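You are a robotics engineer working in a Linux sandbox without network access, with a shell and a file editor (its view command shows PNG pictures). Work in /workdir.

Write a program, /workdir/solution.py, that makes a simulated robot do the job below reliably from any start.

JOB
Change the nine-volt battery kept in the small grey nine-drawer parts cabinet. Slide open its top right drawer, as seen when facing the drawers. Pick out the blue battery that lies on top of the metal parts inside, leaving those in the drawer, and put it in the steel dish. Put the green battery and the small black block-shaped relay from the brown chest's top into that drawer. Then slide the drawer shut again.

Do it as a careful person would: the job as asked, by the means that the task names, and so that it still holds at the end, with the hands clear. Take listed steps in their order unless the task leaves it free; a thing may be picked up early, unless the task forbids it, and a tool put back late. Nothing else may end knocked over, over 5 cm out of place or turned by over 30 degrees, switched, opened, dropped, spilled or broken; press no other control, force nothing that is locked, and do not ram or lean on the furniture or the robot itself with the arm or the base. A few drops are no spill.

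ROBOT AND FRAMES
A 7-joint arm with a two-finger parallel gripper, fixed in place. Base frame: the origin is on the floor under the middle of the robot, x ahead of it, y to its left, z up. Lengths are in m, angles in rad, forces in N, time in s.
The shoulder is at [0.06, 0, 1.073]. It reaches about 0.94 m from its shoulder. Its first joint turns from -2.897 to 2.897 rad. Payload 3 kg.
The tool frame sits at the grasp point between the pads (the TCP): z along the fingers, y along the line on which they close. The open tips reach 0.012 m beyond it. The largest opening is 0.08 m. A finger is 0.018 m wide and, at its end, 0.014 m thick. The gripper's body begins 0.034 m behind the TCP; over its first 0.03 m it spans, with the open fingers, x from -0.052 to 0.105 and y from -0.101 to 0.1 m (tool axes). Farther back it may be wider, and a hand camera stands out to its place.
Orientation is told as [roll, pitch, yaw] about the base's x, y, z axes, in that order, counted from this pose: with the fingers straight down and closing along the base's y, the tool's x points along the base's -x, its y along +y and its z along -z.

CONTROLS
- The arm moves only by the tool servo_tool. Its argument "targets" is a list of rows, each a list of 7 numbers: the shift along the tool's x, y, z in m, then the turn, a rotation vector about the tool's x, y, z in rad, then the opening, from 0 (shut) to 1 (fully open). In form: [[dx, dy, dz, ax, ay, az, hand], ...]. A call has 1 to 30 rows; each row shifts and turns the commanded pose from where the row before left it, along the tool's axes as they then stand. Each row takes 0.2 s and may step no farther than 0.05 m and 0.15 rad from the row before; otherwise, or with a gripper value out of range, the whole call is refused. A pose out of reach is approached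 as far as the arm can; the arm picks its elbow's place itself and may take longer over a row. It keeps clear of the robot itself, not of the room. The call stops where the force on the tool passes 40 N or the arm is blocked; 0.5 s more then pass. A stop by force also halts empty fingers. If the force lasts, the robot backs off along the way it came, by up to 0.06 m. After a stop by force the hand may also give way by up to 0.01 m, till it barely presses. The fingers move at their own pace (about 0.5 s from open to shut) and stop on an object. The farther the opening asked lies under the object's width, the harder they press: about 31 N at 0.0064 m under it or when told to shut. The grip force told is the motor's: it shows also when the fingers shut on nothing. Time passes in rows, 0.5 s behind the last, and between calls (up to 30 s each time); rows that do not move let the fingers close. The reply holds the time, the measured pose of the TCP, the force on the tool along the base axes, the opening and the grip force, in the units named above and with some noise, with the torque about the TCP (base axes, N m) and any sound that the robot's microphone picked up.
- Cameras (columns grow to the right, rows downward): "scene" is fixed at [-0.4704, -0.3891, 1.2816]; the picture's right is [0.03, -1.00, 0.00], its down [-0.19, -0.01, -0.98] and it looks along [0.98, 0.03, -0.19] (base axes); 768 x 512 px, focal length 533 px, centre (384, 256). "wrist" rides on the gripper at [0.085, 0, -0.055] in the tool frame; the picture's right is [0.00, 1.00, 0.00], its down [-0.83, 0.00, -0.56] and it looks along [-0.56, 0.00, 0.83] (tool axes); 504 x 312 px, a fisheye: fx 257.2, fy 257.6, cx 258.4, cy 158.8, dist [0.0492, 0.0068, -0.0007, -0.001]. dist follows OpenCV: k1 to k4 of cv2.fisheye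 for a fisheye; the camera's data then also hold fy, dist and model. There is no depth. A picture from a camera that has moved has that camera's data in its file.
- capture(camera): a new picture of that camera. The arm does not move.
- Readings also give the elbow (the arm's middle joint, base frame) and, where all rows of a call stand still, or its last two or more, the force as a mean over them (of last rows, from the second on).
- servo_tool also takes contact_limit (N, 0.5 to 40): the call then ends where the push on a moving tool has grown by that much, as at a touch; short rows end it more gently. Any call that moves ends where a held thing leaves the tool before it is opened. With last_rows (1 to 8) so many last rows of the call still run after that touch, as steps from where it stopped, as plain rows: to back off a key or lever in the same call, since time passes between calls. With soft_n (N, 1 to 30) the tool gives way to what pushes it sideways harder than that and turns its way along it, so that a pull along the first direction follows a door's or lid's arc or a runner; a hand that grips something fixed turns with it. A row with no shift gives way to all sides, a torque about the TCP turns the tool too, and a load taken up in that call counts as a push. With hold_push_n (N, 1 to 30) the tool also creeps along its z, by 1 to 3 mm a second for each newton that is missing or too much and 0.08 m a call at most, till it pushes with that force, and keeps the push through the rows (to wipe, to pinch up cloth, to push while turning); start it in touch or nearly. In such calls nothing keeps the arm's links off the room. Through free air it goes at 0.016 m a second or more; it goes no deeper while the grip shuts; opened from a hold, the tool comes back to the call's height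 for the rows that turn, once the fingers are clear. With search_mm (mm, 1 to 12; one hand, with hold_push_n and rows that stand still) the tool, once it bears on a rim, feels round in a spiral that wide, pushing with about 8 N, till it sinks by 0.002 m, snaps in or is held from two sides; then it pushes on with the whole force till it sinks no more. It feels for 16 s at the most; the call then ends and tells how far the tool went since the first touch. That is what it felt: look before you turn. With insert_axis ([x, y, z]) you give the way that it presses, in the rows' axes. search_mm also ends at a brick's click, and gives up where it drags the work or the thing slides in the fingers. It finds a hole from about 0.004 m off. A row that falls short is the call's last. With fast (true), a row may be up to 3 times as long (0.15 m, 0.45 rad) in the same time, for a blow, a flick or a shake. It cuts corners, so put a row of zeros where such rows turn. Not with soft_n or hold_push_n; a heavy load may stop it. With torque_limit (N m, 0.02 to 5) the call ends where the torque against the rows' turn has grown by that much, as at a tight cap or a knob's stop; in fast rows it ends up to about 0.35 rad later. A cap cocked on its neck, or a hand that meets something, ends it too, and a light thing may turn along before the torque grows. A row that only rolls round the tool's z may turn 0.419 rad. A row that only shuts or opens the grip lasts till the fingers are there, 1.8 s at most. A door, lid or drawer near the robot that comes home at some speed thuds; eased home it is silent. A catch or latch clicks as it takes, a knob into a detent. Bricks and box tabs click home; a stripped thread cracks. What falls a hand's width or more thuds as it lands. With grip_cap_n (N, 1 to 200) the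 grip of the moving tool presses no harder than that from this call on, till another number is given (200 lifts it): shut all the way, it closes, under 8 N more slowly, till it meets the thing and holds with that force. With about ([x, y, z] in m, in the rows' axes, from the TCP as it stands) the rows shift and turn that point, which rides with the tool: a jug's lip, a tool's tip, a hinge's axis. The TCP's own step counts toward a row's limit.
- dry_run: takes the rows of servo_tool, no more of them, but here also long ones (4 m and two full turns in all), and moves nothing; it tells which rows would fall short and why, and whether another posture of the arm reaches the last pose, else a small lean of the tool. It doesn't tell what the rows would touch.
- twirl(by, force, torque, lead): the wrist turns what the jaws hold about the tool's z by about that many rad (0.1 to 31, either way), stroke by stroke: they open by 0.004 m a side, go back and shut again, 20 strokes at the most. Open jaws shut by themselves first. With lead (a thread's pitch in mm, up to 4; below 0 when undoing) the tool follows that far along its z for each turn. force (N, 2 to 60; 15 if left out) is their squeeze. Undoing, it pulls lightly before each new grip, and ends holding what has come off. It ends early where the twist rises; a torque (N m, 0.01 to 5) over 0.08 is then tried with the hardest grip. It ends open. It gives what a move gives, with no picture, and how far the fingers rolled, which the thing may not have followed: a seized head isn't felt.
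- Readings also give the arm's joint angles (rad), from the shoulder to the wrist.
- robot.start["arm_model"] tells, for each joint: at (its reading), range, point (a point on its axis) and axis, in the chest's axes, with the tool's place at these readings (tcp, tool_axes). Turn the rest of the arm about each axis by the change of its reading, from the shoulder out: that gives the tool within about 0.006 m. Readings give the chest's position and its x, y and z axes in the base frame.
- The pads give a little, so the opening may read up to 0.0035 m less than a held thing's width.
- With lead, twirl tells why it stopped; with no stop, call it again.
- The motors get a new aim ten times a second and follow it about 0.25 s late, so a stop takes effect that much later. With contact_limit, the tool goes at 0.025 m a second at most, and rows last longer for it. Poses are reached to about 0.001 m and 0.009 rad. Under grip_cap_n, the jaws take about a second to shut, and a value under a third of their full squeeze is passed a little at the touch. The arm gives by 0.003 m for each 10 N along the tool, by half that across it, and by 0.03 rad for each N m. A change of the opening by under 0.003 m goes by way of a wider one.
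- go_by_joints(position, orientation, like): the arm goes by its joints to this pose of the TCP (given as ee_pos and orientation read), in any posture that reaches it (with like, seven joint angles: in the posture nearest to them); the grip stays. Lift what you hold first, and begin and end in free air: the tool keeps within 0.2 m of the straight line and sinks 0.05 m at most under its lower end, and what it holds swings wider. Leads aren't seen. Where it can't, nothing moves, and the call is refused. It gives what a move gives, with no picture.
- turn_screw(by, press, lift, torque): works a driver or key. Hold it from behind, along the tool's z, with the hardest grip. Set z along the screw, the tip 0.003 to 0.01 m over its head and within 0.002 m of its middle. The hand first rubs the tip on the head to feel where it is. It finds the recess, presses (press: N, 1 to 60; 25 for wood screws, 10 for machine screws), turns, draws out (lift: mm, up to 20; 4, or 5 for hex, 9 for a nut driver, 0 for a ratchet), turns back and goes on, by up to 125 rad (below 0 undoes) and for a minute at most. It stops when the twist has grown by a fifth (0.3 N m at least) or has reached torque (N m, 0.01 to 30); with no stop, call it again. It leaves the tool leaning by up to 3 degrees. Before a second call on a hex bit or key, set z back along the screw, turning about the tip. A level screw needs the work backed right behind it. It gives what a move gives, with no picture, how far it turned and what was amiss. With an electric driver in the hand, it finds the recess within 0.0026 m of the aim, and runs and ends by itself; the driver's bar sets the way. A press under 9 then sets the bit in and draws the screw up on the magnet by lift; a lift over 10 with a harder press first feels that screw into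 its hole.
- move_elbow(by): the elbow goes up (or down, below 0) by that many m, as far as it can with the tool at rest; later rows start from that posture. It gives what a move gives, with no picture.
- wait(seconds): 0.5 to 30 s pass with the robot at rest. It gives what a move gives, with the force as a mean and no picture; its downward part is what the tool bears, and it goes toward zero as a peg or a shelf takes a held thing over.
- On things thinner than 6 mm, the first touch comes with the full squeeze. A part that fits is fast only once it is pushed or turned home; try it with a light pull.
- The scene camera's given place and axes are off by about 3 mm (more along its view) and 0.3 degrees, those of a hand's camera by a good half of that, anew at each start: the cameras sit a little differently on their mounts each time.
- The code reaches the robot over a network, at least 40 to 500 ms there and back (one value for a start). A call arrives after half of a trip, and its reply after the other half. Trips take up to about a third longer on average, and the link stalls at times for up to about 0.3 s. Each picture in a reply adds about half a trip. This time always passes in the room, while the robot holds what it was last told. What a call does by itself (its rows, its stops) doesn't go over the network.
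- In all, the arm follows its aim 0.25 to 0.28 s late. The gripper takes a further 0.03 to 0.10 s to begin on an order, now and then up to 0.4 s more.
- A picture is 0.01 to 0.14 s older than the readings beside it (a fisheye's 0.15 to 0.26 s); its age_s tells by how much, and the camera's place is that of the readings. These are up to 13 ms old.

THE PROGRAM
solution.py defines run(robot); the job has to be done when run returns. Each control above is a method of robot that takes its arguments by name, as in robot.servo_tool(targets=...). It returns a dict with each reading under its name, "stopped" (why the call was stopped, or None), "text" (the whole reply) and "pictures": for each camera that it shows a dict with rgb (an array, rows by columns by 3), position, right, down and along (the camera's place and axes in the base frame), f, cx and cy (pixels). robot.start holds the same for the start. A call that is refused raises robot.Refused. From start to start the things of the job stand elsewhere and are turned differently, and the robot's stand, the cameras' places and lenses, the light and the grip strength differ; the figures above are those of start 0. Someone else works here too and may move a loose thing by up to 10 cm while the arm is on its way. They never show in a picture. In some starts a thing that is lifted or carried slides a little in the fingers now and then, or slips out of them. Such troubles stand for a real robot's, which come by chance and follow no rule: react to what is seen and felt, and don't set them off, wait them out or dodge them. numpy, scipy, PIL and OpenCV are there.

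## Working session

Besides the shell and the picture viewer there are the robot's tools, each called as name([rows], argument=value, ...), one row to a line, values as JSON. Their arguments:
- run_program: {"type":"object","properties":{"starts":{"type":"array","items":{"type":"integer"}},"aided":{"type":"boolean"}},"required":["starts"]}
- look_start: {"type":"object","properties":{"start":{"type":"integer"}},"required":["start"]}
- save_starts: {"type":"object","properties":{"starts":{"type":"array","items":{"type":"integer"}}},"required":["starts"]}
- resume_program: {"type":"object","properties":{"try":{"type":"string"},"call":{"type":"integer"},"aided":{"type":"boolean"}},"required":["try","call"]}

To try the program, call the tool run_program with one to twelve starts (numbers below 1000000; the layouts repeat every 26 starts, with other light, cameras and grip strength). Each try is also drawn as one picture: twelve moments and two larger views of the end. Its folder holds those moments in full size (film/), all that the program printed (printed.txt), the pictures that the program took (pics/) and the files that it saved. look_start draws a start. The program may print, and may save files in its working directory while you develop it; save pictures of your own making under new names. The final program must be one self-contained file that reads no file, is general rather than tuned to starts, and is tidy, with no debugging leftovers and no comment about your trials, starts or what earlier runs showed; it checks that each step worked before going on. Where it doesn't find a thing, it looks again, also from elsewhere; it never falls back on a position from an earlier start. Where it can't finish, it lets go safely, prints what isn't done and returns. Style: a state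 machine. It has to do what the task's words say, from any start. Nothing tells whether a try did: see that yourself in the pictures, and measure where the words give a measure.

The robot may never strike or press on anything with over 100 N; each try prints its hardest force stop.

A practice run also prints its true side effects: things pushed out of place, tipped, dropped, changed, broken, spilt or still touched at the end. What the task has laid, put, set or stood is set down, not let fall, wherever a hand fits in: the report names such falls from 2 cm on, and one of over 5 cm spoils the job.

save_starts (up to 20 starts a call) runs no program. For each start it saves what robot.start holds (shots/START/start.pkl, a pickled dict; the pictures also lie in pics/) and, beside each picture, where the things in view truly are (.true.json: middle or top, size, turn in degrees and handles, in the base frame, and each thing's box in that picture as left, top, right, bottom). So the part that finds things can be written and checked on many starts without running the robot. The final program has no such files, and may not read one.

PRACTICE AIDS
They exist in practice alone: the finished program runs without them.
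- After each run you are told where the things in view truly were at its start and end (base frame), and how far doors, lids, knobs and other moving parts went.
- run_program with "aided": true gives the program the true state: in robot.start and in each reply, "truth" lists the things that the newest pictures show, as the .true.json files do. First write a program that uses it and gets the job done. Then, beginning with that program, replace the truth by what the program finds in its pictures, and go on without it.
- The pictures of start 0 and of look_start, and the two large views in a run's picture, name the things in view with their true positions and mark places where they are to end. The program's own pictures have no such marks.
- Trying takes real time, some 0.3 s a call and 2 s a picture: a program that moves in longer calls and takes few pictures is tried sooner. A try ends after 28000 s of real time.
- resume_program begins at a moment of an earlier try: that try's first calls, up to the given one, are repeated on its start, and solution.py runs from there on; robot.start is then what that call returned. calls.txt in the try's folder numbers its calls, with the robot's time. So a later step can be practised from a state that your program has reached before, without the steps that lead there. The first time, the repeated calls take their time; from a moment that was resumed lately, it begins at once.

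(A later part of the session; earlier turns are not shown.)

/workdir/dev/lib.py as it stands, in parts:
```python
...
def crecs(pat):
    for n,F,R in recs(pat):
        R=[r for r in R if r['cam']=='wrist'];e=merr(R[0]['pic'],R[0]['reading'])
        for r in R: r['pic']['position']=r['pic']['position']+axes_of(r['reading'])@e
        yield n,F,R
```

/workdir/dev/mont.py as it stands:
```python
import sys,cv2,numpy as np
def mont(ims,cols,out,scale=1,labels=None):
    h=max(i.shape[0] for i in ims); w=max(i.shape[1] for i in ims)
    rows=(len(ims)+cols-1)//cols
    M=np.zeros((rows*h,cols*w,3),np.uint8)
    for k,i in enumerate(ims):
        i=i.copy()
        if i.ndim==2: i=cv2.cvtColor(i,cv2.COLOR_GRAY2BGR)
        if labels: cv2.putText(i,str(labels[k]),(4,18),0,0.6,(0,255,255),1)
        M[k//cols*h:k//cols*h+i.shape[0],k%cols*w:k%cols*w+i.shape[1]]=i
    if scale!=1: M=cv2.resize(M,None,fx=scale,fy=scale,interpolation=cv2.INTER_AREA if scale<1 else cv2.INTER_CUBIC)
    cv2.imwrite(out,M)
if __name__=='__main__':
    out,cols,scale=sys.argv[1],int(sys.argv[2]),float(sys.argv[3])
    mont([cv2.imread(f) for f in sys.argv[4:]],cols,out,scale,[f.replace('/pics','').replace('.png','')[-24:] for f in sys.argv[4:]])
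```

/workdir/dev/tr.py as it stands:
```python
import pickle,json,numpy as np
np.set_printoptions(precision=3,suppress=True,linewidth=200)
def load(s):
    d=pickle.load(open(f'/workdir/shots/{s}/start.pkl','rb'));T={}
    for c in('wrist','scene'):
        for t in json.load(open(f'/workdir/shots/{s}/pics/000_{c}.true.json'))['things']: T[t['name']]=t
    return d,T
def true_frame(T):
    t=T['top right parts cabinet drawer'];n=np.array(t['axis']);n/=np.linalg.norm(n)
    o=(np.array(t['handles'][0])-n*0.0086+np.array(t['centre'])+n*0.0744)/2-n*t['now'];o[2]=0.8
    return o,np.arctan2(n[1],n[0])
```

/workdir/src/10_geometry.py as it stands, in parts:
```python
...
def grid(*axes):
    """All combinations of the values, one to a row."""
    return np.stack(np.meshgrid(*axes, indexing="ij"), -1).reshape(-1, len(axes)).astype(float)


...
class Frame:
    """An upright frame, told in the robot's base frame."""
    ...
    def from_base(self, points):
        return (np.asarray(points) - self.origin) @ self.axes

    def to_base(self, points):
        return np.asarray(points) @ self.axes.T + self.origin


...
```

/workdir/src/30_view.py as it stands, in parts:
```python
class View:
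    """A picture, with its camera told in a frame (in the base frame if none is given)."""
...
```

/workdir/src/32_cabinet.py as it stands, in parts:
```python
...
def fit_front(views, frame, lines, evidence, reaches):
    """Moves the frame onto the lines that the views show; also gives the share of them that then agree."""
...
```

```bash
cd /workdir && cat src/60_job.py dev/logger.py dev/truth_eyes.py dev/lib.py dev/ed.py dev/replay.py dev/mock.py dev/t5.py
```

```text
class Stuck(Exception):
    """The job can't go on."""


class Job:
    """The state machine: each state is a method that returns the next state."""

    LOOKOUTS = [((0.215, -0.20, 0.17), 0.1), ((0.215, -0.03, 0.12), 0.15), ((0.215, -0.40, 0.17), 0.1),
                ((0.12, -0.24, 0.20), 0.0), ((0.22, -0.10, 0.42), 0.3), ((0.20, -0.58, 0.22), 0.0)]
    MOST_VISITS = 30

    def __init__(self, robot):
        self.robot, self.arm, self.world = robot, Arm(robot), World()
        self.eyes = Eyes(self.arm, self.world)
        self.name = None
        self.moving_aside = False
        self.put_aside = []

    def run(self):
        state, visits = self.find_cabinet, []
        while state:
            visits.append(state)
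            try:
                if visits.count(state) > self.MOST_VISITS:
                    raise Stuck(f"no progress in the step {state.__name__}")
                state = state()
            except (Stuck, self.robot.Refused) as reason:
                print(f"Stopped: {reason}.")
                state = None if state == self.give_up else self.give_up
        self.report()

    # States

    def find_cabinet(self):
        """Finds the cabinet from afar, then measures it twice with the hand's camera."""
        arm = self.arm
        frame = self.eyes.search_cabinet(self.robot.start["pictures"]["scene"])
        for spin in (0.0, -1.2, 2.4, -1.2):
            if frame:
                break
            arm.follow([arm.pose + pose((0, 0, 0.02), spin=spin)])
            frame = self.eyes.search_cabinet(arm.picture("scene")) or self.eyes.search_cabinet(arm.picture("wrist"))
        if not frame:
            raise Stuck("the cabinet isn't to be seen")
        arm.frame = frame
        pictures = []
        for position, pitch in (((0.20, -0.12, 0.42), 0.3), ((0.12, -0.05, 0.27), 0.5)):
            self.travel(self.planner().lookout(position, pitch), "look at the cabinet")
            pictures.append(arm.picture("wrist"))
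            frame = self.eyes.measure_cabinet(pictures)
            if not frame:
                raise Stuck("the cabinet isn't where it seemed to be")
            arm.frame = frame
        return self.survey

    def survey(self):
        """Looks over the chest's top while the drawer hides nothing."""
        for lookout in self.LOOKOUTS[1::-1]:
            self.look_from(lookout)
        for name in (DISH, GREEN, RELAY):
            self.search(name)
        return self.choose_step

    def choose_step(self):
        world, self.moving_aside = self.world, False
        undone = self.undone()
        if not undone:
            return self.shut_drawer
        if world.drawer < DRAWER_TRAVEL - 0.015:
            for name in undone:
                covered = name in world.things and not world.in_drawer(name) and name not in self.put_aside \
                    and not Planner(self.arm, replace(world, drawer=DRAWER_TRAVEL + 0.006), name).grasp(name)
                if covered:
                    self.name, self.moving_aside = name, True
                    return self.pick
            return self.open_drawer
        self.name = undone[0]
        return self.pick

    def open_drawer(self):
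        """Feels for the drawer's front, pinches the tab and pulls it to its stop."""
        arm, world = self.arm, self.world
        self.travel(self.planner().lookout((world.drawer + 0.09, 0, DRAWER_RIM), 0.3), "come before the drawer")
        arm.raise_elbow()
        plan = self.travel(self.planner().tab_pinch(), "reach the drawer's tab")
        if arm.feel(shifted(plan.stations[1], (-0.012, 0, 0)), 3):
            arm.shift((0.0015, 0, 0))
        arm.grip(0)
        if 0.001 < arm.gap < 0.007:
            start = arm.pose[0]
            arm.shift((DRAWER_TRAVEL - world.drawer - 0.002, 0, 0), 0.005, contact_limit=12)
            if arm.gap > 0.001:
                world.slide_drawer(world.drawer + arm.pose[0] - start)
        arm.grip(plan.gap)
        arm.shift((0.022, 0, 0))
        self.look_into_drawer()
        arm.raise_elbow()
        return self.choose_step

    def pick(self):
        """Closes in on the thing, looking again after each move, and takes it."""
        arm, world, name = self.arm, self.world, self.name
        self.search(name)
        if name == BLUE:
            self.search(DISH)
        pitch = self.planner(name).dish_pitch(name) if name == BLUE and not self.moving_aside else 0.0
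        for looks in range(5):
            plan = self.planner(name).grasp(name, pitch, self.moving_aside)
            if not plan:
                return self.make_room
            if looks and self.near(plan):
                break
            self.travel(plan, f"reach the {name}")
            self.eyes.look()
            if name not in world.things:
                return self.pick
        self.travel(plan, f"reach the {name}")
        hover, grasp = plan.stations[[0, -1]]
        if arm.feel(grasp, 3) and np.linalg.norm(arm.pose[:3] - grasp[:3]) > 0.004:
            return self.back_off(hover)
        arm.grip(0)
        slack = 0.03 if self.moving_aside else 0.005
        if arm.gap < 0.008 or abs(arm.gap - plan.load.width) > slack:
            arm.grip(plan.gap)
            return self.back_off(hover)
        arm.load = replace(plan.load, size=np.array([plan.load.size[0], arm.gap, plan.load.size[2]]))
        del world.things[name]
        arm.follow([hover], 0.015)
        return self.place if self.still_held() else self.choose_step

    def place(self):
        """Carries the thing to its place, lowers it till it bears, and lets go."""
        arm, world, load = self.arm, self.world, self.arm.load
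        to_dish = self.name == BLUE and not self.moving_aside
        for looks in range(5):
            if to_dish:
                self.search(DISH)
            planner = self.planner()
            plan = (planner.into_dish if to_dish else planner.aside if self.moving_aside else planner.into_drawer)(load)
            there = looks and plan and self.near(plan)
            self.travel(plan, f"put the {self.name} down")
            if not self.still_held():
                return self.choose_step
            if there:
                break
            self.eyes.look()
        self.set_down(plan)
        if self.moving_aside:
            self.put_aside.append(self.name)
        self.eyes.look()
        self.search(self.name)
        return self.choose_step

    def make_room(self):
        """For a thing that the hand can't take as it lies: move it aside, if need be with the drawer in."""
        if not self.moving_aside:
            self.moving_aside = True
        elif self.world.drawer > 0.01 and not self.world.in_drawer(self.name):
            self.push_drawer()
        else:
            raise Stuck(f"the hand has no room to take the {self.name}")
        return self.pick

    def shut_drawer(self):
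        self.push_drawer()
        return self.finish if self.world.drawer < 0.003 else self.shut_drawer

    def finish(self):
        self.look_from(self.LOOKOUTS[0])
        return self.choose_step if self.undone() else None

    def give_up(self):
        """Sets down what the hand holds and moves clear."""
        if self.still_held():
            self.set_down(self.travel(self.planner().aside(self.arm.load), "put down what it holds"))
        self.travel(self.planner().lookout(*self.LOOKOUTS[4]), "move clear")

    # Steps that the states share

    def planner(self, but=None):
        return Planner(self.arm, self.world, but)

    def undone(self):
        done = {BLUE: self.world.in_dish(BLUE), GREEN: self.world.in_drawer(GREEN), RELAY: self.world.in_drawer(RELAY)}
        return [name for name in done if not done[name]]

    def near(self, plan):
        apart = np.abs(plan.stations[0] - self.arm.pose)
        return apart[:3].max() < 0.015 and apart[3:].max() < 0.3

    def travel(self, plan, purpose):
        if not plan:
            raise Stuck(f"the arm has no way to {purpose}")
        if not self.arm.load:
            self.arm.opening = plan.gap
        self.arm.follow(plan.way, 0.025 if self.arm.load else 0.035)
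        return plan

    def still_held(self):
        if self.arm.load and self.arm.gap < 0.008:
            self.arm.load = None
        return self.arm.load is not None

    def back_off(self, hover):
        self.arm.follow([hover], 0.015)
        self.eyes.look()
        return self.pick

    def look_from(self, lookout):
        plan = self.planner().lookout(*lookout)
        if plan:
            self.travel(plan, "look round")
            self.eyes.look()

    def look_into_drawer(self):
        self.look_from(((0.085, 0, 0.335), 0.0))

    def search(self, name):
        """Looks from one place after another till the thing is in view."""
        for lookout in [None, *self.LOOKOUTS]:
            if self.world.dish if name == DISH else name in self.world.things:
                return
            self.look_from(lookout) if lookout else self.look_into_drawer()
        raise Stuck(f"the {name} isn't to be seen")

    def set_down(self, plan):
        arm = self.arm
        hover, low = plan.stations[[0, -1]]
        into_dish = self.world.dish and self.world.dish.holds(low[:3] * [1, 1, 0])
        arm.feel(low if into_dish else shifted(low, -0.008 * UP), 2.5)
        arm.grip(plan.gap)
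        arm.load = None
        arm.follow([hover], 0.01)

    def push_drawer(self):
        arm, world = self.arm, self.world
        plan = self.travel(self.planner().drawer_push(), "reach the drawer's front")
        home = plan.stations[-1]
        arm.follow([shifted(home, (-0.006, 0, 0))], 0.004, contact_limit=9)
        world.slide_drawer(max(0.0, arm.pose[0] - home[0]))
        arm.shift((0.03, 0, 0.005))

    def report(self):
        goals = {BLUE: "dish", GREEN: "drawer", RELAY: "drawer"}
        left = [f"the {name} isn't in the {goals[name]}" for name in self.undone()]
        if self.world.drawer >= 0.003:
            left.append("the drawer isn't shut")
        print("Not done: " + "; ".join(left) + "." if left else "Done.")


def run(robot):
    Job(robot).run()


import pickle as _pk, time as _tm, traceback as _tb
np.set_printoptions(precision=4,suppress=True,linewidth=200)
_LOG=open('log.txt','w');_REC=[]
def _log(*a): print(*a,file=_LOG,flush=True)
class _Spy:
    def __init__(s,r): s.r=r;s.start=r.start;s.Refused=r.Refused;s.n=0;s.job=None
    def __getattr__(s,k):
        def f(**kw):
            o=getattr(s.r,k)(**kw);s.n+=1;a=s.job.arm
            if k=='capture':
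                import copy
                w=s.job.world
                _REC.append(dict(n=s.n,cam=kw['camera'],pic=o['pictures'][kw['camera']],truth=o.get('truth'),reading={x:y for x,y in a.reading.items() if x not in('pictures','truth')},
                    load=a.load and vars(a.load).copy(),drawer=w.drawer,frame=vars(a.frame).copy(),things={n:vars(t).copy() for n,t in w.things.items()},dish=w.dish and w.dish.centre.copy(),clutter=[vars(t).copy() for t in w.clutter]))
                _log(f'  {s.n} capture {kw["camera"]} #{len(_REC)-1}')
            elif 'ee_pos' in o:
                old=a.reading;a.reading=o;p=a.pose;a.reading=old
                ex=[l for l in o['text'].split('\n') if l.split(':')[0] not in('clock','ee_pos','orientation','wrist_force','torque','finger_gap','gripper_force','joint angles','elbow','chest position','chest axes') and not l.startswith('joints allow')]
                _log(f'  {s.n} t{o["clock"]} {len(kw.get("targets",[]))}r',*[f'{x[:7]}={y}' for x,y in kw.items() if x!='targets'],p[:3],p[3:].round(2),'F',o['wrist_force'],'gap',o['finger_gap'],'q',np.round(o['joint angles'],1),' | '.join(ex)[:110])
            return o
        return f
def _wrap(cls,name,after=None):
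    f=getattr(cls,name)
    def g(self,*a,**k):
        if not after: _log('==',name,getattr(self,'name',''),'aside' if getattr(self,'moving_aside',0) else '','drawer %.4f'%self.world.drawer)
        r=f(self,*a,**k)
        if after: after(self,r)
        return r
    g.__name__=name;setattr(cls,name,g)
for _n in('find_cabinet','measure_cabinet','survey','open_drawer','pick','place','make_room','check','recover','shut_drawer','finish','give_up'):
    if hasattr(Job,_n): _wrap(Job,_n)
def _seen(e,r):
    w=e.world;_log('     seen',*[f'{n[:5]}{t.centre.round(3)}{np.degrees(t.yaw):.0f}/h{t.size[2]*1e3:.0f}' for n,t in w.things.items()],'dish',w.dish and w.dish.centre[:2].round(3),'clutter',[c.centre[:2].round(2).tolist() for c in w.clutter],'dr %.4f'%w.drawer)
_wrap(Eyes,'look',_seen)
for _n in('search_cabinet','measure_cabinet'): _wrap(Eyes,_n,lambda e,r:_log('     frame',r and (r.origin,round(float(np.degrees(r.yaw)),2))))
def run(robot):
    spy=_Spy(robot);job=Job(spy);spy.job=job;t=_tm.process_time()
    try: job.run()
    except Exception: _log(_tb.format_exc());raise
    finally:
        _log('cpu %.1f'%(_tm.process_time()-t),'undone',job.undone(),job.world.drawer);_pk.dump(_REC,open('rec.pkl','wb'))
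    return job

NAMES={'blue nine-volt battery':BLUE,'green nine-volt battery':GREEN,'black relay':RELAY}
class Eyes:
    def __init__(s,arm,world):
        s.arm,s.world=arm,world
        t={t['name']:t for t in arm.robot.start['truth']}['top right parts cabinet drawer'];n=np.array(t['axis']);n/=np.linalg.norm(n)
        o=(np.array(t['handles'][0])-n*0.0086+np.array(t['centre'])+n*0.0744)/2-n*t['now'];o[2]=0.8
        s.F=Frame(o,np.arctan2(n[1],n[0]));s.cl={}
    def search_cabinet(s,p): return s.F
    def measure_cabinet(s,p): return s.F
    def look(s):
        o=s.arm.robot.capture(camera='wrist');w=s.world
        for t in o['truth']:
            n=t['name']
            if 'yaw' not in t or 'centre' not in t: continue
            b=Block(s.F.from_base(t['centre']),np.array(t['size']),np.radians(t['yaw'])-s.F.yaw)
            if n in NAMES and not(s.arm.load and s.arm.load.name==NAMES[n]): w.things[NAMES[n]]=b
            elif n=='steel dish': w.dish=Dish(b.centre*[1,1,0])
            elif 'board' in n or 'screwdriver' in n: s.cl[n]=b;w.clutter=list(s.cl.values())
import os,glob,sys
os.environ['OMP_NUM_THREADS']=os.environ['OPENBLAS_NUM_THREADS']='1'
from tr import *
from mont import mont
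for _f in sorted(glob.glob('/workdir/src/*.py')): exec(compile(open(_f).read(),_f,'exec'))
def recs(pat):
    for d in sorted(glob.glob('/workdir/runs/'+pat)):
        if not os.path.exists(d+'/rec.pkl'): continue
        s=int(d.split('start')[1].split('_')[0]);F=Frame(*true_frame(load(s%26)[1]))
        yield d.split('/')[-1],F,pickle.load(open(d+'/rec.pkl','rb'))
def rgbat(v,P): return np.dstack([v.sample(v.rgb[...,k],P) for k in range(3)])
def u8(a,g=None): return np.clip(a[...,::-1]*(g or 240/np.percentile(a,99.5)),0,255).astype(np.uint8).copy()
NAMES={'blue nine-volt battery':BLUE,'green nine-volt battery':GREEN,'black relay':RELAY,'steel dish':DISH,'small green circuit board':'board'}
def truths(r,F):
    return {NAMES[t['name']]:Block(F.from_base(t['centre']),np.array(t['size']),np.radians(t['yaw'])-F.yaw) for t in r['truth'] or [] if t['name'] in NAMES}
class FakeArm(Arm):
    def __init__(s,r,F):
        s.reading=r['reading'];s.frame=F;s.load=r['load'] and Load(**r['load']);s.r=r
    def picture(s,c): return s.r['pic']
def axes_of(rd): return Rotation.from_euler("xyz",rd["orientation"]).as_matrix()*[-1,1,-1]
def merr(p,rd): return mounting_error(p,np.array(rd['ee_pos']),axes_of(rd),rd['finger_gap'])
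def crecs(pat):
    for n,F,R in recs(pat):
        R=[r for r in R if r['cam']=='wrist'];e=merr(R[0]['pic'],R[0]['reading'])
        for r in R: r['pic']['position']=r['pic']['position']+axes_of(r['reading'])@e
        yield n,F,R
def sub(f,a,b):
    f='/workdir/'+f
    s=open(f).read();assert s.count(a)==1,(f,a,s.count(a));open(f,'w').write(s.replace(a,b))
def between(f,a,b,new):
    f='/workdir/'+f
    s=open(f).read();i=s.index(a);j=s.index(b,i);open(f,'w').write(s[:i]+new+s[j:])
from lib import *
import time
t0=time.time();C=[];E={};N=0
for n,F,R in crecs(sys.argv[1]):
    w=World();e=Eyes(None,w);T={};n=n[1:3]+'_'+n[9:]
    for k,r in enumerate(R):
        T.update(truths(r,F));e.arm=FakeArm(r,F);e.picture=lambda:r['pic'];w.slide_drawer(r['drawer'])
        if k<2: continue
        if r['load']: w.lose(r['load']['name'],e.arm.pose[:3])
        DEBUG.clear();had=set(w.things)|({DISH} if w.dish else set());e.look();N+=1;v=View(r['pic'],F)
        def geo(m): d=T[m].centre-v.eye;return np.linalg.norm(d),np.degrees(np.arcsin(-d[2]/np.linalg.norm(d)))
        for m,b,*q in DEBUG:
            C.append((n,k,m,m in T and np.linalg.norm((b.centre-T[m].centre)[:2])<.02 and abs(b.centre[2]-T[m].centre[2])<.05,*q,*b.centre))
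        for m in e.seen:
            if m not in T: print('FALSE',n,k,m);continue
            b=w.dish if m==DISH else w.things[m];d=(b.centre-T[m].centre)@T[m].axes*1e3
            y=0 if m==DISH else (np.degrees(b.yaw-T[m].yaw)+90)%180-90;h=0 if m==DISH else 1e3*(b.size[2]-T[m].size[2])
            if m==BLUE and abs(T[m].foot-.004)<.002 and w.in_dish(m): E.setdefault('indish',[]).append(np.abs([d[0],d[1],y]));continue
            E.setdefault(m+' near'*int(geo(m)[0]<.17)+' metal'*int(T[m].foot>.2),[]).append(np.abs([d[0],d[1],y]))
            if np.hypot(*d[:2])>7 or abs(y)>20 or abs(h)>3: print('OFF',n,k,m[:5],d[:2].round(),'y%d h%d'%(y,h),'d%.2f e%d'%geo(m),'z%.3f'%T[m].foot)
        for m in had-set(w.things)-({DISH} if w.dish else set()): print('GONE',n,k,m)
        cl=[c for c in w.clutter if np.linalg.norm(c.centre[:2]-[.15,-.36])>.06 and c.centre[1]>-.6]
        if cl: print('CLUT',n,k,*[f'{c.centre[:2].round(2)}{(c.size[:2]*1e3).round()}' for c in cl[:3]])
print(N,'looks',(time.time()-t0)/N)
for m in E: print(m,len(E[m]),np.median(E[m],0).round(1),np.percentile(E[m],90,0).round(1))
pickle.dump(C,open('/tmp/C.pkl','wb'))
for m in(BLUE,GREEN,RELAY):
    t=sorted((round(c[5]-1.5*c[6],2),c[0],c[1]) for c in C if c[2]==m and c[3] and c[4]>.5);f=sorted((round(c[5]-1.5*c[6],2),c[0],c[1]) for c in C if c[2]==m and not c[3] and c[4]>.5)
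    print(m,'true low',*['%.2f@%s:%d'%x for x in t[:7]],'| false high',*['%.2f@%s:%d'%x for x in f[-4:]])
print('dish false',*['%.2f/%d@%s:%d'%x for x in sorted((c[5],c[6],c[0],c[1]) for c in C if c[2]==DISH and not c[3])[-4:]],'steel',sum(c[6] for c in C if c[2]==DISH and not c[3]))
"""kinematic mock of the robot for planner tests"""
import sys,os,time,io,contextlib
os.environ['OMP_NUM_THREADS']=os.environ['OPENBLAS_NUM_THREADS']='1'
from tr import *
tag=sys.argv[3] if len(sys.argv)>3 else 'a'
os.makedirs('/tmp/mock'+tag,exist_ok=True);os.system(f'/workdir/dev/build.sh truth /tmp/mock{tag}/sol.py');os.chdir('/tmp/mock'+tag);sys.path.insert(0,'.')
import sol;from sol import *
class Mock:
    class Refused(Exception):pass
    def __init__(s,n):
        d,T=load(n%26);s.start=d;s.K=Kinematics(d);s.F=Frame(*true_frame(T));s.q=s.K.rest.copy();s.gap=.08;s.dr=0;s.held=None;s.t=0;s.sl=9;s.el=9;s.notes=[]
        s.T={k:T[k] for k in['top right parts cabinet drawer','steel dish',*NAMES]}
        if n>=26:
            rng=np.random.default_rng(n);P=[]
            for k,r in(('steel dish',.046),('green nine-volt battery',.028),('black relay',.017),('board',.05)):
                while 1:
                    p=rng.uniform([r+.002,-.35],[.26,.07])
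                    if all(np.linalg.norm(p-a)>r+b+.01 for a,b in P):break
                P.append((p,r));s.T.setdefault(k,dict(name=k,size=[.09,.05,.016]));s.T[k]['centre']=s.F.to_base([*p,s.T[k]['size'][2]/2]);s.T[k]['yaw']=rng.uniform(-180,180)
            s.notes.append(str([a.round(2).tolist() for a,b in P[:3]]))
        d['truth']=list(s.T.values())
    def capture(s,camera): return dict(pictures={camera:None},truth=list(s.T.values()))
    def move_elbow(s,by):
        p,R,_,_=s.K.forward(s.q[None])
        for _ in range(100):
            t,_,P,A=s.K.forward(s.q[None]);n=np.linalg.svd(np.c_[np.cross(A[0],t-P[0]),A[0]].T)[2][-1]
            q,ok=s.K.solve(np.r_[p,p],np.r_[R,R],np.array([s.q+.05*n,s.q-.05*n]));z=s.K.forward(q)[2][:,3,2]*ok*(s.K.slack(q)>.1)
            if z.max()<P[0,3,2]+2e-4:break
            s.q=q[z.argmax()]
        return s.servo_tool([])
    def servo_tool(s,targets,contact_limit=None,**kw):
        p,R,_,_=s.K.forward(s.q[None]);p,R=p[0],R[0];stop=None
        for r in targets:
            assert np.linalg.norm(r[:3])<=.05 and np.linalg.norm(r[3:6])<=.15
            p0=p;p=p+R@r[:3];R=R@turn(r[3:6]);s.t+=.2
            c=s.F.from_base(p);A=s.F.axes.T@R;tip=c[0]-abs(A[0,2])*TIP-abs(A[0,0])*.009;old=s.dr
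            if s.held=='tab': s.dr+=c[0]-s.F.from_base(p0)[0]
            elif contact_limit and not s.held and s.gap<.023 and abs(c[1])<.05 and .24<c[2]<.285 and s.dr-.006<tip<s.dr:
                s.dr=max(0,tip)
                if tip<0: p=p-s.F.axes[:,0]*tip;stop='touch'
            for k in NAMES:
                if s.F.from_base(s.T[k]['centre'])[2]>.2 and s.held!=k: s.T[k]['centre']=s.T[k]['centre']+s.F.axes[:,0]*(s.dr-old)
            if s.held in NAMES:
                t=s.T[s.held];t['centre']=p+R@s.rel;x=R@s.relx;t['yaw']=np.degrees(np.arctan2(x[1],x[0]));c=s.F.from_base(t['centre'])
                fl=METAL_TOP if c[2]>.2 else .004 if np.linalg.norm((t['centre']-s.T['steel dish']['centre'])[:2])<.04 else 0
                if contact_limit and p[2]<p0[2]-.001 and c[2]-t['size'][2]/2<fl: stop='touch';dz=fl-c[2]+t['size'][2]/2;p=p+dz*UP;t['centre']+=dz*UP
            q,ok=s.K.solve(p[None],R[None],s.q);s.q=q[0];s.sl=min(s.sl,s.K.slack(s.q));s.el=min(s.el,s.K.forward(q)[2][0,3,2])
            if not ok[0]: stop='short';s.notes.append('SHORT')
            g=r[6]*.08
            if g==0 and s.gap>0 and not s.held:
                s.gap=0;P=pose_of(c,A)
                if abs(c[2]-TAB_HEIGHT)<.004 and abs(tip-s.dr)<.006: s.held='tab';s.gap=.003;s.notes.append('tab%.0f/%.0f'%(np.degrees(np.arctan2(-P[3],P[4])),np.degrees(P[5])))
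                for k in NAMES:
                    t=s.T[k]
                    if np.linalg.norm(t['centre']-p)<.022:
                        s.held=k;s.rel=(t['centre']-p)@R;x=turn(np.radians(t['yaw'])*UP)[:,0]@R;s.relx=x;s.gap=t['size'][0 if abs(x[1])>.71 else 1]
                        s.notes.append('%s(l%.0f s%.0f w%.0f)'%(k[:3],np.degrees(np.linalg.norm(P[3:5])),np.degrees(P[5]),s.gap*1e3))
            elif g>0:
                if s.held and s.held[:4]=='blue': P=pose_of(c,A);s.notes.append('>(l%.0f s%.0f z%.0f)'%(np.degrees(np.linalg.norm(P[3:5])),np.degrees(P[5]),1e3*c[2]-12.5))
                s.gap=g;s.held=None
            if stop:break
        p,R,_,_=s.K.forward(s.q[None])
        return {'stopped':stop,'text':str(stop or ''),'clock':round(s.t,1),'ee_pos':p[0],'orientation':Rotation.from_matrix(R[0]*[-1,1,-1]).as_euler('xyz'),'wrist_force':[0,0,0],'finger_gap':s.gap,'joint angles':s.q}
for n in range(int(sys.argv[1]),int(sys.argv[2])):
    m=Mock(n);t=time.time();b=io.StringIO();sol._log('START',n)
    with contextlib.redirect_stdout(b): sol.run(m)
    print(n,b.getvalue().replace('\n',' ')[:75],'t%.0f cpu%.0f sl%.2f el%.2f'%(m.t,time.time()-t,m.sl,m.el),*m.notes,flush=True)
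from lib import *
def err(F,G): return np.round(F.from_base(G.origin)[:2]*1e3,1),round(np.degrees((G.yaw-F.yaw+np.pi)%(2*np.pi)-np.pi),2)
if len(sys.argv)<2:
  for s in sorted(map(int,os.listdir('../shots'))):
    d,T=load(s);F=Frame(*true_frame(T));p=d['pictures']['scene']
    r=[fit_front([View(p)], g, BARS, dark_line, (0.03, 0.018, 0.01)) for g in cabinet_guesses(p)];i=int(np.argmax([a for _,a in r]))
    print(s,i,*err(F,r[i][0]),'%.2f'%r[i][1],'w%.2f'%max([0]+[a for g,a in r if np.linalg.norm(err(F,g)[0])>70]),end=' || ' if s%3<2 else '\n')
for n,F,R in recs(sys.argv[1] if len(sys.argv)>1 else '*'):
    G=Frame(F.origin+[.02,-.015,0],F.yaw+.04);o=[]
    G,a=fit_front([View(R[0]['pic'])],G,BARS,dark_line,(0.03, 0.018, 0.01));o+=[*err(F,G),'%.2f |'%a]
    for k in(1,2):
        G,a=fit_front([View(r['pic']) for r in R[:k]],G,OUTLINE,cabinet_edge,(0.02, 0.008, 0.005));o+=[*err(F,G),'%.2f |'%a]
    print(n,*o)
```

```bash
cd /workdir/dev && cat > t16.py <<'E'
from lib import *
import time
def err(F,G): return np.round(F.from_base(G.origin)[:2]*1e3,1),round(np.degrees((G.yaw-F.yaw+np.pi)%(2*np.pi)-np.pi),2)
for n,F,R in crecs('00[56]*'):
    G0=Frame(F.to_base([.03,-.07,0]),F.yaw+.06);o=[];t=time.time()
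    gs=[Frame(G0.to_base(d),G0.yaw) for d in grid((0,-.05,.05),(0,-.045,.045,-.09,.09,-.13,.13),[0])]
    fits=[fit_front([View(R[0]['pic'])],g,BARS,dark_line,(0.03, 0.018, 0.01)) for g in gs]
    G,a=max(fits,key=lambda f:f[1]);o+=[*err(F,G),'%.2f w%.2f %.1fs|'%(a,max([0]+[a for g,a in fits if np.linalg.norm(err(F,g)[0])>30]),time.time()-t)]
    for k in(1,2):
        G,a=fit_front([View(r['pic']) for r in R[:k]],G,OUTLINE,cabinet_edge,(0.02, 0.008, 0.005));o+=[*err(F,G),'%.2f |'%a]
    print(n,*o)
E
python t16.py; cd ..; sed -n 1,200p runs/006_start17/log.txt | cut -c1-210 | head -120
```

```text
005_start2 [-2.7  0.1] 0.1 0.81 w0.58 1.2s| [ 3.8 -1.3] -0.05 0.96 | [ 3.6 -1.9] -0.29 0.90 |
005_start7 [-4.5  1.9] 0.38 0.83 w0.58 1.1s| [ 1.1 -0.1] 0.11 0.99 | [1.  0.2] 0.12 0.91 |
005_start8 [-1.6 -0.2] -0.14 0.84 w0.60 1.3s| [ 2.8 -1.8] -0.07 0.98 | [ 1.7 -2. ] -0.03 0.80 |
006_start0 [-4.8 -0.6] 0.37 0.89 w0.64 1.1s| [-0.8 -0.5] 0.17 0.99 | [-0.6 -0.4] 0.2 0.91 |
006_start11 [0.3 0.4] -0.16 0.83 w0.60 0.9s| [ 5.2 -1. ] -0.18 0.93 | [ 4.5 -1.1] -0.52 0.88 |
006_start13 [-3.9  0.2] 0.38 0.90 w0.64 0.9s| [ 0.7 -0.7] -0.0 0.98 | [ 1.1 -0.7] -0.01 0.86 |
006_start17 [0.2 0.3] -0.11 0.79 w0.57 0.9s| [ 3.9 -1.4] -0.2 0.96 | [ 3.1 -1.3] -0.29 0.87 |
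006_start22 [-1.5 -0.4] -0.07 0.84 w0.60 0.9s| [ 2.8 -1.1] -0.19 0.98 | [ 2.4 -0.5] -0.15 0.92 |
006_start3 [-2.3  4.6] 0.33 0.98 w0.65 1.0s| [ 2.8 -0.5] 0.02 0.96 | [ 2.7 -0.8] -0.19 0.91 |
006_start5 [-0.6  0.6] -0.33 0.88 w0.64 0.9s| [ 3.4 -0.6] -0.28 0.96 | [2.2 0. ] -0.23 0.87 |
006_start8 [-1.8 -0.2] -0.11 0.86 w0.65 1.0s| [ 2.4 -1.3] 0.09 0.97 | [ 1.6 -1.9] 0.05 0.80 |
== find_cabinet None  drawer 0.0000
     frame (array([0.2895, 0.503 , 0.8   ]), -135.0)
  1 t2.7 10r [ 0.1993 -0.1199  0.4195] [-0.   0.3  0. ] F [0.7, 0.6, -0.9] gap 0.0798 q [ 1.4 -0.5  0.2  2.2 -0.2  1.2  0.9] 
  2 capture wrist #0
     frame (array([0.2895, 0.503 , 0.8   ]), -135.0)
  3 t5.4 7r [ 0.1207 -0.0498  0.2705] [-0.   0.5 -0. ] F [-0.4, 0.9, 0.0] gap 0.0798 q [ 1.3 -0.4  0.1  2.6 -0.4  0.5  0.9] 
  4 capture wrist #1
     frame (array([0.2895, 0.503 , 0.8   ]), -135.0)
== survey None  drawer 0.0000
  5 t7.8 6r [ 0.1747 -0.0291  0.1195] [ 0.    0.16 -0.  ] F [-1.0, 0.5, -0.4] gap 0.0798 q [ 1.3 -0.2  0.   2.8 -0.2  0.4  0.8] 
  6 capture wrist #2
     seen blue [-0.07   0.001  0.267]0/h17 green[ 0.073 -0.023  0.008]134/h17 relay[0.209 0.053 0.008]79/h16 dish [ 0.232 -0.111] clutter [] dr 0.0000
  7 t10.5 7r [ 0.2145 -0.2007  0.1704] [0.  0.1 0. ] F [-0.1, 1.0, 0.3] gap 0.0798 q [ 1.5 -0.   0.3  2.4 -0.1  0.7  1. ] 
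  8 capture wrist #3
     seen blue [-0.07   0.001  0.267]0/h17 green[ 0.073 -0.023  0.008]134/h17 relay[0.209 0.053 0.008]79/h16 dish [ 0.232 -0.111] clutter [[0.15, -0.36]] dr 0.0000
== pick green battery aside drawer 0.0000
  9 t14.3 8r [ 0.0864 -0.0206  0.0785] [-0.01  0.22 -0.63] F [-0.2, 1.2, -0.1] gap 0.0501 q [ 1.3  0.1 -0.1  2.6 -0.3  0.2  1.4] 
  10 capture wrist #4
     seen blue [-0.07   0.001  0.267]0/h17 green[ 0.073 -0.023  0.008]134/h17 relay[0.209 0.053 0.008]79/h16 dish [ 0.232 -0.111] clutter [[0.15, -0.36]] dr 0.0000
  11 t16.2 2r [ 0.0854 -0.0235  0.0776] [-0.01  0.22 -0.62] F [-0.1, -0.6, 0.6] gap 0.0501 q [ 1.3  0.1 -0.1  2.6 -0.3  0.2  1.4] 
  12 t21.3 21r contact=3 [ 0.0734 -0.0219  0.0192] [-0.01  0.23 -0.63] F [-0.8, 0.5, 0.6] gap 0.0501 q [ 1.3  0.3 -0.1  2.5 -0.4  0.1  1.4] stopped in row 21: the force on the tool changed by as much as was ask
  13 t23.0 1r [ 0.0735 -0.0218  0.0199] [-0.01  0.23 -0.63] F [0.4, 1.1, 2.8] gap 0.0256 q [ 1.3  0.3 -0.1  2.5 -0.4  0.1  1.4] mean force: [0.39, 0.1, 1.91]
  14 t24.8 5r [ 0.0858 -0.0226  0.0774] [-0.01  0.22 -0.63] F [-0.4, 0.7, 0.6] gap 0.0 q [ 1.3  0.1 -0.1  2.6 -0.3  0.2  1.4] 
== pick relay aside drawer 0.0000
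  15 t39.6 19r [0.2094 0.0527 0.0737] [0.   0.   1.38] F [0.2, -0.6, 0.0] gap 0.034 q [ 1.3 -0.2 -0.1  2.9 -0.   0.4 -0.9] 
  16 capture wrist #5
     seen blue [-0.07   0.001  0.267]0/h17 relay[0.119 0.014 0.008]87/h16 green[ 0.091 -0.023  0.008]154/h17 dish [ 0.232 -0.111] clutter [[0.15, -0.36]] dr 0.0000
  17 t41.7 4r [0.1274 0.0135 0.0774] [0.01 0.14 1.52] F [-0.1, 0.3, -0.2] gap 0.034 q [ 1.2  0.  -0.   2.7 -0.2  0.3 -0.9] 
  18 capture wrist #6
     seen blue [-0.07   0.001  0.267]0/h17 relay[0.119 0.014 0.008]87/h16 green[ 0.091 -0.023  0.008]154/h17 dish [ 0.232 -0.111] clutter [[0.15, -0.36]] dr 0.0000
  19 t43.4 2r [0.1276 0.0137 0.0774] [0.01 0.14 1.52] F [-0.2, -0.6, -0.5] gap 0.034 q [ 1.2  0.  -0.   2.7 -0.2  0.3 -0.9] 
  20 t48.6 22r contact=3 [0.1187 0.0146 0.0172] [0.01 0.14 1.51] F [-0.1, -0.8, 0.5] gap 0.034 q [ 1.3  0.2 -0.1  2.7 -0.3  0.1 -0.9] 
  21 t49.8 1r [0.119  0.0145 0.0177] [0.01 0.14 1.51] F [-0.8, -1.1, 2.8] gap 0.0135 q [ 1.3  0.2 -0.1  2.7 -0.3  0.1 -0.9] mean force: [-0.21, -0.56, 1.83]
  22 t51.8 6r [0.1271 0.0135 0.0763] [0.   0.14 1.52] F [-0.3, -0.7, -1.0] gap 0.0135 q [ 1.3  0.  -0.1  2.7 -0.2  0.3 -0.9] 
== place relay aside drawer 0.0000
  23 t55.6 14r [ 0.1411 -0.2003  0.0774] [ 0.   -0.    0.01] F [0.9, 0.4, -0.7] gap 0.0135 q [ 1.6  0.3 -0.   2.2  0.   0.6  0.8] 
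  24 capture wrist #7
     seen blue [-0.07   0.001  0.267]0/h17 green[ 0.091 -0.023  0.008]154/h17 dish [ 0.232 -0.111] clutter [[0.15, -0.36]] dr 0.0000
  25 t57.2 2r [ 0.1393 -0.2001  0.0771] [ 0. -0. -0.] F [-0.5, 0.2, -0.1] gap 0.0135 q [ 1.6  0.3 -0.   2.2  0.   0.6  0.8] 
  26 t62.5 24r contact=2.5 [ 0.1391 -0.2     0.0175] [ 0. -0. -0.] F [0.4, -0.4, 0.7] gap 0.0131 q [ 1.6  0.4 -0.   2.2  0.   0.5  0.8] stopped in row 22: the force on the tool changed by as much as was asked; 
  27 t63.5 1r [ 0.1391 -0.2     0.0174] [ 0. -0. -0.] F [0.4, -0.6, -0.6] gap 0.0284 q [ 1.6  0.4 -0.   2.2  0.   0.5  0.8] mean force: [-0.13, -0.13, 0.35]
  28 t65.9 8r [ 0.1407 -0.2002  0.0773] [-0.01  0.   -0.  ] F [0.3, 0.0, -0.1] gap 0.0284 q [ 1.6  0.3 -0.   2.2  0.   0.6  0.8] 
  29 capture wrist #8
     seen blue [-0.07   0.001  0.267]0/h17 green[ 0.091 -0.023  0.008]154/h17 relay[ 0.139 -0.2    0.008]0/h16 dish [ 0.232 -0.111] clutter [[0.15, -0.36]] dr 0.0000
== pick green battery aside drawer 0.0000
  30 t69.1 7r [ 0.0909 -0.0211  0.0737] [ 0.   -0.   -0.46] F [0.0, 0.0, 0.1] gap 0.0465 q [ 1.4  0.2 -0.2  2.5  0.   0.5  0.9] 
  31 capture wrist #9
     seen blue [-0.07   0.001  0.267]0/h17 green[ 0.091 -0.023  0.008]154/h17 relay[ 0.139 -0.2    0.008]0/h16 dish [ 0.232 -0.111] clutter [[0.15, -0.36]] dr 0.0000
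  32 t70.8 2r [ 0.0908 -0.0242  0.074 ] [ 0.   -0.   -0.45] F [-0.1, 0.0, -0.1] gap 0.0465 q [ 1.4  0.2 -0.2  2.5  0.   0.5  0.9] 
  33 t76.0 22r contact=3 [ 0.0911 -0.0236  0.0131] [-0.    0.   -0.45] F [0.8, -0.7, 0.1] gap 0.0465 q [ 1.4  0.3 -0.2  2.5  0.1  0.4  0.8] 
  34 t77.2 1r [ 0.0911 -0.0236  0.013 ] [-0.    0.   -0.45] F [1.2, 0.7, -0.7] gap 0.0255 q [ 1.4  0.3 -0.2  2.5  0.1  0.4  0.8] mean force: [-0.12, 0.12, -0.02]
  35 t79.2 6r [ 0.0915 -0.0233  0.0731] [-0.    0.   -0.45] F [0.0, 1.0, -0.2] gap 0.0 q [ 1.4  0.2 -0.2  2.5  0.1  0.5  0.9] 
== open_drawer green battery  drawer 0.0000
  36 t81.6 8r [0.089  0.0001 0.2894] [ 0.   0.3 -0. ] F [0.4, -0.8, 0.0] gap 0.0801 q [ 1.4 -0.4 -0.2  2.5 -0.3  0.8  0.7] 
  37 t82.7 0r by=0.3 [ 0.089  -0.      0.2892] [ 0.   0.3 -0. ] F [1.0, 0.1, 0.0] gap 0.0801 q [ 1.4 -0.4 -0.2  2.5 -0.3  0.8  0.7] out of reach, approached as far as the arm can: row 1
  38 t87.5 19r [ 0.0446 -0.0149  0.251 ] [0.9  1.29 0.97] F [0.1, -0.1, 0.2] gap 0.0217 q [ 1.3  0.1  0.3  2.4 -1.7  1.5  0.9] 
  39 t90.7 14r contact=3 [ 0.0146 -0.014   0.2508] [0.91 1.28 0.95] F [-0.8, -0.5, -0.1] gap 0.0216 q [ 1.2  0.1  0.3  2.4 -1.8  1.5  0.9] stopped in row 12: the force on the tool changed by as much as was aske
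  40 t91.9 2r [ 0.0156 -0.0134  0.252 ] [0.91 1.28 0.95] F [-0.5, 1.0, 0.7] gap 0.0217 q [ 1.2  0.1  0.3  2.4 -1.8  1.5  0.9] 
  41 t93.1 1r [ 0.0158 -0.0135  0.251 ] [0.91 1.28 0.95] F [0.3, -0.3, 0.7] gap 0.0028 q [ 1.2  0.1  0.3  2.4 -1.7  1.5  0.9] mean force: [-0.41, -0.1, -0.2]
  42 t99.1 26r contact=12 [ 0.138  -0.0135  0.2511] [0.91 1.28 0.95] F [0.6, -2.0, 0.4] gap 0.0028 q [ 1.3 -0.1  0.4  2.6 -1.5  1.6  1. ] 
  43 t100.3 1r [ 0.1375 -0.014   0.252 ] [0.91 1.28 0.95] F [0.7, -0.2, -0.1] gap 0.0218 q [ 1.3 -0.1  0.4  2.6 -1.5  1.6  1. ] mean force: [0.08, -0.64, -1.51]
  44 t101.7 3r [ 0.16   -0.0139  0.2517] [0.91 1.28 0.95] F [0.5, -0.4, -0.2] gap 0.0218 q [ 1.4 -0.1  0.5  2.7 -1.5  1.6  1. ] 
  45 t108.1 26r [ 0.085  -0.0007  0.3347] [-0.   -0.01  0.  ] F [-0.1, 0.6, -0.7] gap 0.0802 q [ 1.5 -0.3 -0.2  2.2 -0.1  1.2  0.5] 
  46 capture wrist #10
     seen blue [0.052 0.    0.267]0/h17 relay[ 0.139 -0.2    0.008]0/h16 green[ 0.093 -0.015  0.008]162/h17 dish [ 0.232 -0.111] clutter [[0.15, -0.36]] dr 0.1222
  47 t109.6 0r by=0.3 [ 0.0852 -0.0008  0.3348] [-0. -0.  0.] F [1.2, -0.8, 0.2] gap 0.0802 q [ 1.5 -0.3 -0.2  2.2 -0.1  1.2  0.5] out of reach, approached as far as the arm can: row 1
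== pick blue battery  drawer 0.1222
  48 t111.0 2r [0.0522 0.0013 0.3323] [ 0. -0.  0.] F [0.5, -1.0, 0.2] gap 0.0458 q [ 1.5 -0.2 -0.3  2.1 -0.   1.2  0.4] 
  49 capture wrist #11
     seen blue [0.052 0.    0.267]0/h17 relay[ 0.139 -0.2    0.008]0/h16 green[ 0.093 -0.015  0.008]162/h17 dish [ 0.232 -0.111] clutter [[0.15, -0.36]] dr 0.1222
  50 t112.6 2r [ 0.0517 -0.0001  0.3324] [0. 0. 0.] F [-0.5, 0.4, 0.0] gap 0.0458 q [ 1.5 -0.2 -0.3  2.1 -0.   1.2  0.4] 
  51 t117.6 21r contact=3 [0.0514 0.0003 0.2728] [-0.  0. -0.] F [0.6, -0.2, 0.8] gap 0.0458 q [ 1.4 -0.1 -0.2  2.2 -0.   1.1  0.4] 
  52 t118.8 1r [ 0.0512 -0.0001  0.2727] [-0.  0.  0.] F [-0.3, 0.3, -0.8] gap 0.0253 q [ 1.4 -0.1 -0.2  2.2 -0.   1.1  0.4] mean force: [-0.19, 0.2, 0.0]
  53 t120.6 5r [0.0521 0.001  0.3331] [-0.  0.  0.] F [0.2, -0.3, 0.1] gap 0.0253 q [ 1.4 -0.2 -0.2  2.1 -0.   1.2  0.4] 
== place blue battery  drawer 0.1222
  54 t127.2 27r [ 0.2313 -0.1123  0.0856] [-0.  0. -0.] F [0.4, 0.3, 0.7] gap 0.0253 q [ 1.6 -0.  -0.   2.7  0.   0.5  0.8] 
  55 capture wrist #12
     seen relay[ 0.139 -0.2    0.008]0/h16 green[ 0.093 -0.015  0.008]162/h17 dish [ 0.232 -0.111] clutter [[0.15, -0.36]] dr 0.1222
  56 t129.2 2r [ 0.2323 -0.1122  0.0863] [-0.  0. -0.] F [0.1, -0.9, -0.5] gap 0.0253 q [ 1.6 -0.  -0.   2.7  0.   0.5  0.8] 
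  57 t134.4 22r contact=2.5 [ 0.2324 -0.1106  0.0247] [0.01 0.   0.  ] F [-0.1, 0.0, -0.3] gap 0.0253 q [ 1.6  0.2 -0.   2.7 -0.   0.3  0.8] 
  58 t135.9 1r [ 0.2325 -0.1105  0.0248] [0.01 0.   0.  ] F [-0.3, -0.1, -1.0] gap 0.0302 q [ 1.6  0.2 -0.   2.7 -0.   0.3  0.8] mean force: [0.17, 0.08, 0.13]
  59 t138.4 8r [ 0.2319 -0.1117  0.0855] [-0.   -0.01 -0.  ] F [0.1, 0.0, -0.3] gap 0.0302 q [ 1.6 -0.  -0.   2.7  0.   0.5  0.8] 
  60 capture wrist #13
     seen relay[ 0.139 -0.2    0.008]0/h16 green[ 0.093 -0.015  0.008]162/h17 blue [ 0.234 -0.111  0.012]0/h17 dish [ 0.232 -0.111] clutter [[0.15, -0.36]] dr 0.1222
== pick green battery  drawer 0.1222
== make_room green battery  drawer 0.1222
== pick green battery aside drawer 0.1222
  61 t147.5 30r [ 0.1188 -0.0489  0.0594] [0.62 0.49 2.23] F [-0.1, 0.9, 0.3] gap 0.0642 q [ 1.6  0.3 -0.1  2.4 -1.   0.9 -0.6] 
  62 t148.4 1r [ 0.1188 -0.0489  0.0592] [0.62 0.48 2.23] F [-0.1, -0.5, 0.9] gap 0.0642 q [ 1.6  0.3 -0.1  2.4 -1.   0.9 -0.6] mean force: [-0.51, -0.14, 0.24]
  63 capture wrist #14
     seen relay[ 0.139 -0.2    0.008]0/h16 green[ 0.093 -0.015  0.008]162/h17 blue [ 0.234 -0.111  0.012]0/h17 dish [ 0.232 -0.111] clutter [[0.15, -0.36]] dr 0.1222
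  64 t151.1 2r [ 0.1192 -0.0488  0.0592] [0.62 0.49 2.24] F [0.3, -0.2, 0.4] gap 0.0642 q [ 1.6  0.3 -0.1  2.4 -1.   0.9 -0.6] 
  65 t156.3 22r contact=3 [ 0.0925 -0.0144  0.0165] [0.62 0.48 2.24] F [0.1, -0.9, 0.1] gap 0.0642 q [ 1.6  0.4 -0.1  2.4 -1.2  0.8 -0.6] 
  66 t157.7 1r [ 0.0925 -0.0144  0.0165] [0.62 0.48 2.24] F [-0.5, -0.1, 0.2] gap 0.0255 q [ 1.6  0.4 -0.1  2.4 -1.2  0.8 -0.6] mean force: [0.15, -0.26, 0.11]
  67 t159.9 6r [ 0.1192 -0.0486  0.0595] [0.62 0.48 2.23] F [-0.3, 0.0, 0.7] gap 0.0 q [ 1.6  0.3 -0.1  2.4 -1.   0.9 -0.6] stopped in row 6: the held thing left the tool; the commanded pose is now the measured
== pick green battery  drawer 0.1222
  68 t166.8 30r [ 0.0926 -0.0354  0.335 ] [0.18 0.14 0.65] F [-0.4, 0.7, -0.4] gap 0.0801 q [ 1.5 -0.2 -0.1  2.2 -0.3  1.2  0. ] 
  69 t169.2 8r [ 0.0859 -0.0008  0.3349] [-0. -0.  0.] F [-0.1, 0.5, 0.7] gap 0.0801 q [ 1.4 -0.3 -0.2  2.2 -0.1  1.2  0.5] 
  70 capture wrist #15
     seen relay[ 0.139 -0.2    0.008]0/h16 blue [ 0.234 -0.111  0.012]0/h17 green[ 0.1   -0.024  0.008]128/h17 dish [ 0.232 -0.111] clutter [[0.15, -0.36]] dr 0.1222
  71 t177.0 30r [ 0.1102 -0.1194  0.161 ] [0.62 0.49 2.23] F [0.1, 0.4, 0.3] gap 0.0458 q [ 1.7  0.2 -0.   2.2 -0.9  1.2 -0.8] 
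  72 t179.2 7r [ 0.1249 -0.0559  0.0588] [0.62 0.49 2.23] F [0.6, -0.6, 1.1] gap 0.0458 q [ 1.6  0.3 -0.   2.4 -1.   0.9 -0.6] 
  73 capture wrist #16
     seen relay[ 0.139 -0.2    0.008]0/h16 blue [ 0.234 -0.111  0.012]0/h17 green[ 0.1   -0.024  0.008]128/h17 dish [ 0.232 -0.111] clutter [[0.15, -0.36]] dr 0.1222
  74 t181.4 2r [ 0.1265 -0.057   0.0586] [0.62 0.48 2.23] F [-0.3, -0.4, 0.5] gap 0.0458 q [ 1.6  0.3 -0.   2.4 -1.   0.9 -0.6] 
  75 t186.4 21r contact=3 [ 0.1002 -0.024   0.0156] [0.62 0.48 2.23] F [-0.4, -0.1, -0.4] gap 0.0458 q [ 1.6  0.4 -0.1  2.4 -1.1  0.8 -0.6] 
  76 t187.6 1r [ 0.1002 -0.024   0.0156] [0.62 0.49 2.24] F [0.5, 0.9, 0.5] gap 0.0254 q [ 1.6  0.4 -0.1  2.4 -1.2  0.8 -0.6] mean force: [0.45, 0.04, 0.07]
  77 t189.8 6r [ 0.1256 -0.0581  0.0595] [0.62 0.48 2.23] F [0.0, -1.0, 0.2] gap 0.0 q [ 1.6  0.3 -0.1  2.4 -1.   0.9 -0.6] stopped in row 6: the held thing left the tool; the commanded pose is now the measured
== pick green battery  drawer 0.1222
  78 t196.7 30r [ 0.0914 -0.0303  0.3348] [0.15 0.12 0.56] F [0.2, -0.2, -0.8] gap 0.0802 q [ 1.5 -0.3 -0.1  2.2 -0.2  1.2  0.1] 
  79 t198.9 7r [0.0852 0.0002 0.335 ] [-0.  0. -0.] F [-0.5, 0.2, 0.1] gap 0.0802 q [ 1.4 -0.3 -0.1  2.2 -0.   1.2  0.5] 
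  80 capture wrist #17
     seen relay[ 0.139 -0.2    0.008]0/h16 blue [ 0.234 -0.111  0.012]0/h17 green[ 0.108 -0.034  0.008]128/h17 dish [ 0.232 -0.111] clutter [[0.15, -0.36]] dr 0.1222
  81 t206.6 30r [ 0.1091 -0.1194  0.1613] [0.62 0.48 2.23] F [0.2, -0.1, -0.1] gap 0.0463 q [ 1.7  0.2  0.   2.2 -0.9  1.2 -0.8] 
  82 t208.8 7r [ 0.1299 -0.0592  0.0589] [0.62 0.48 2.23] F [0.4, 0.1, -0.6] gap 0.0463 q [ 1.6  0.3 -0.   2.4 -1.   1.  -0.6] 
  83 capture wrist #18
     seen relay[ 0.139 -0.2    0.008]0/h16 blue [ 0.234 -0.111  0.012]0/h17 green[ 0.108 -0.034  0.008]128/h17 dish [ 0.232 -0.111] clutter [[0.15, -0.36]] dr 0.1222
  84 t210.7 2r [ 0.1283 -0.0602  0.0586] [0.62 0.48 2.23] F [-0.3, -0.1, 0.3] gap 0.0463 q [ 1.6  0.3 -0.   2.4 -1.   1.  -0.6] 
  85 t215.9 22r contact=3 [ 0.0999 -0.0264  0.016 ] [0.62 0.48 2.23] F [-0.1, 0.0, 1.0] gap 0.0463 q [ 1.6  0.4 -0.1  2.4 -1.1  0.8 -0.6] 
  86 t217.7 1r [ 0.0999 -0.0265  0.016 ] [0.62 0.48 2.23] F [0.7, -0.4, -0.5] gap 0.0258 q [ 1.6  0.4 -0.1  2.4 -1.1  0.8 -0.6] mean force: [-0.07, -0.09, -0.01]
```

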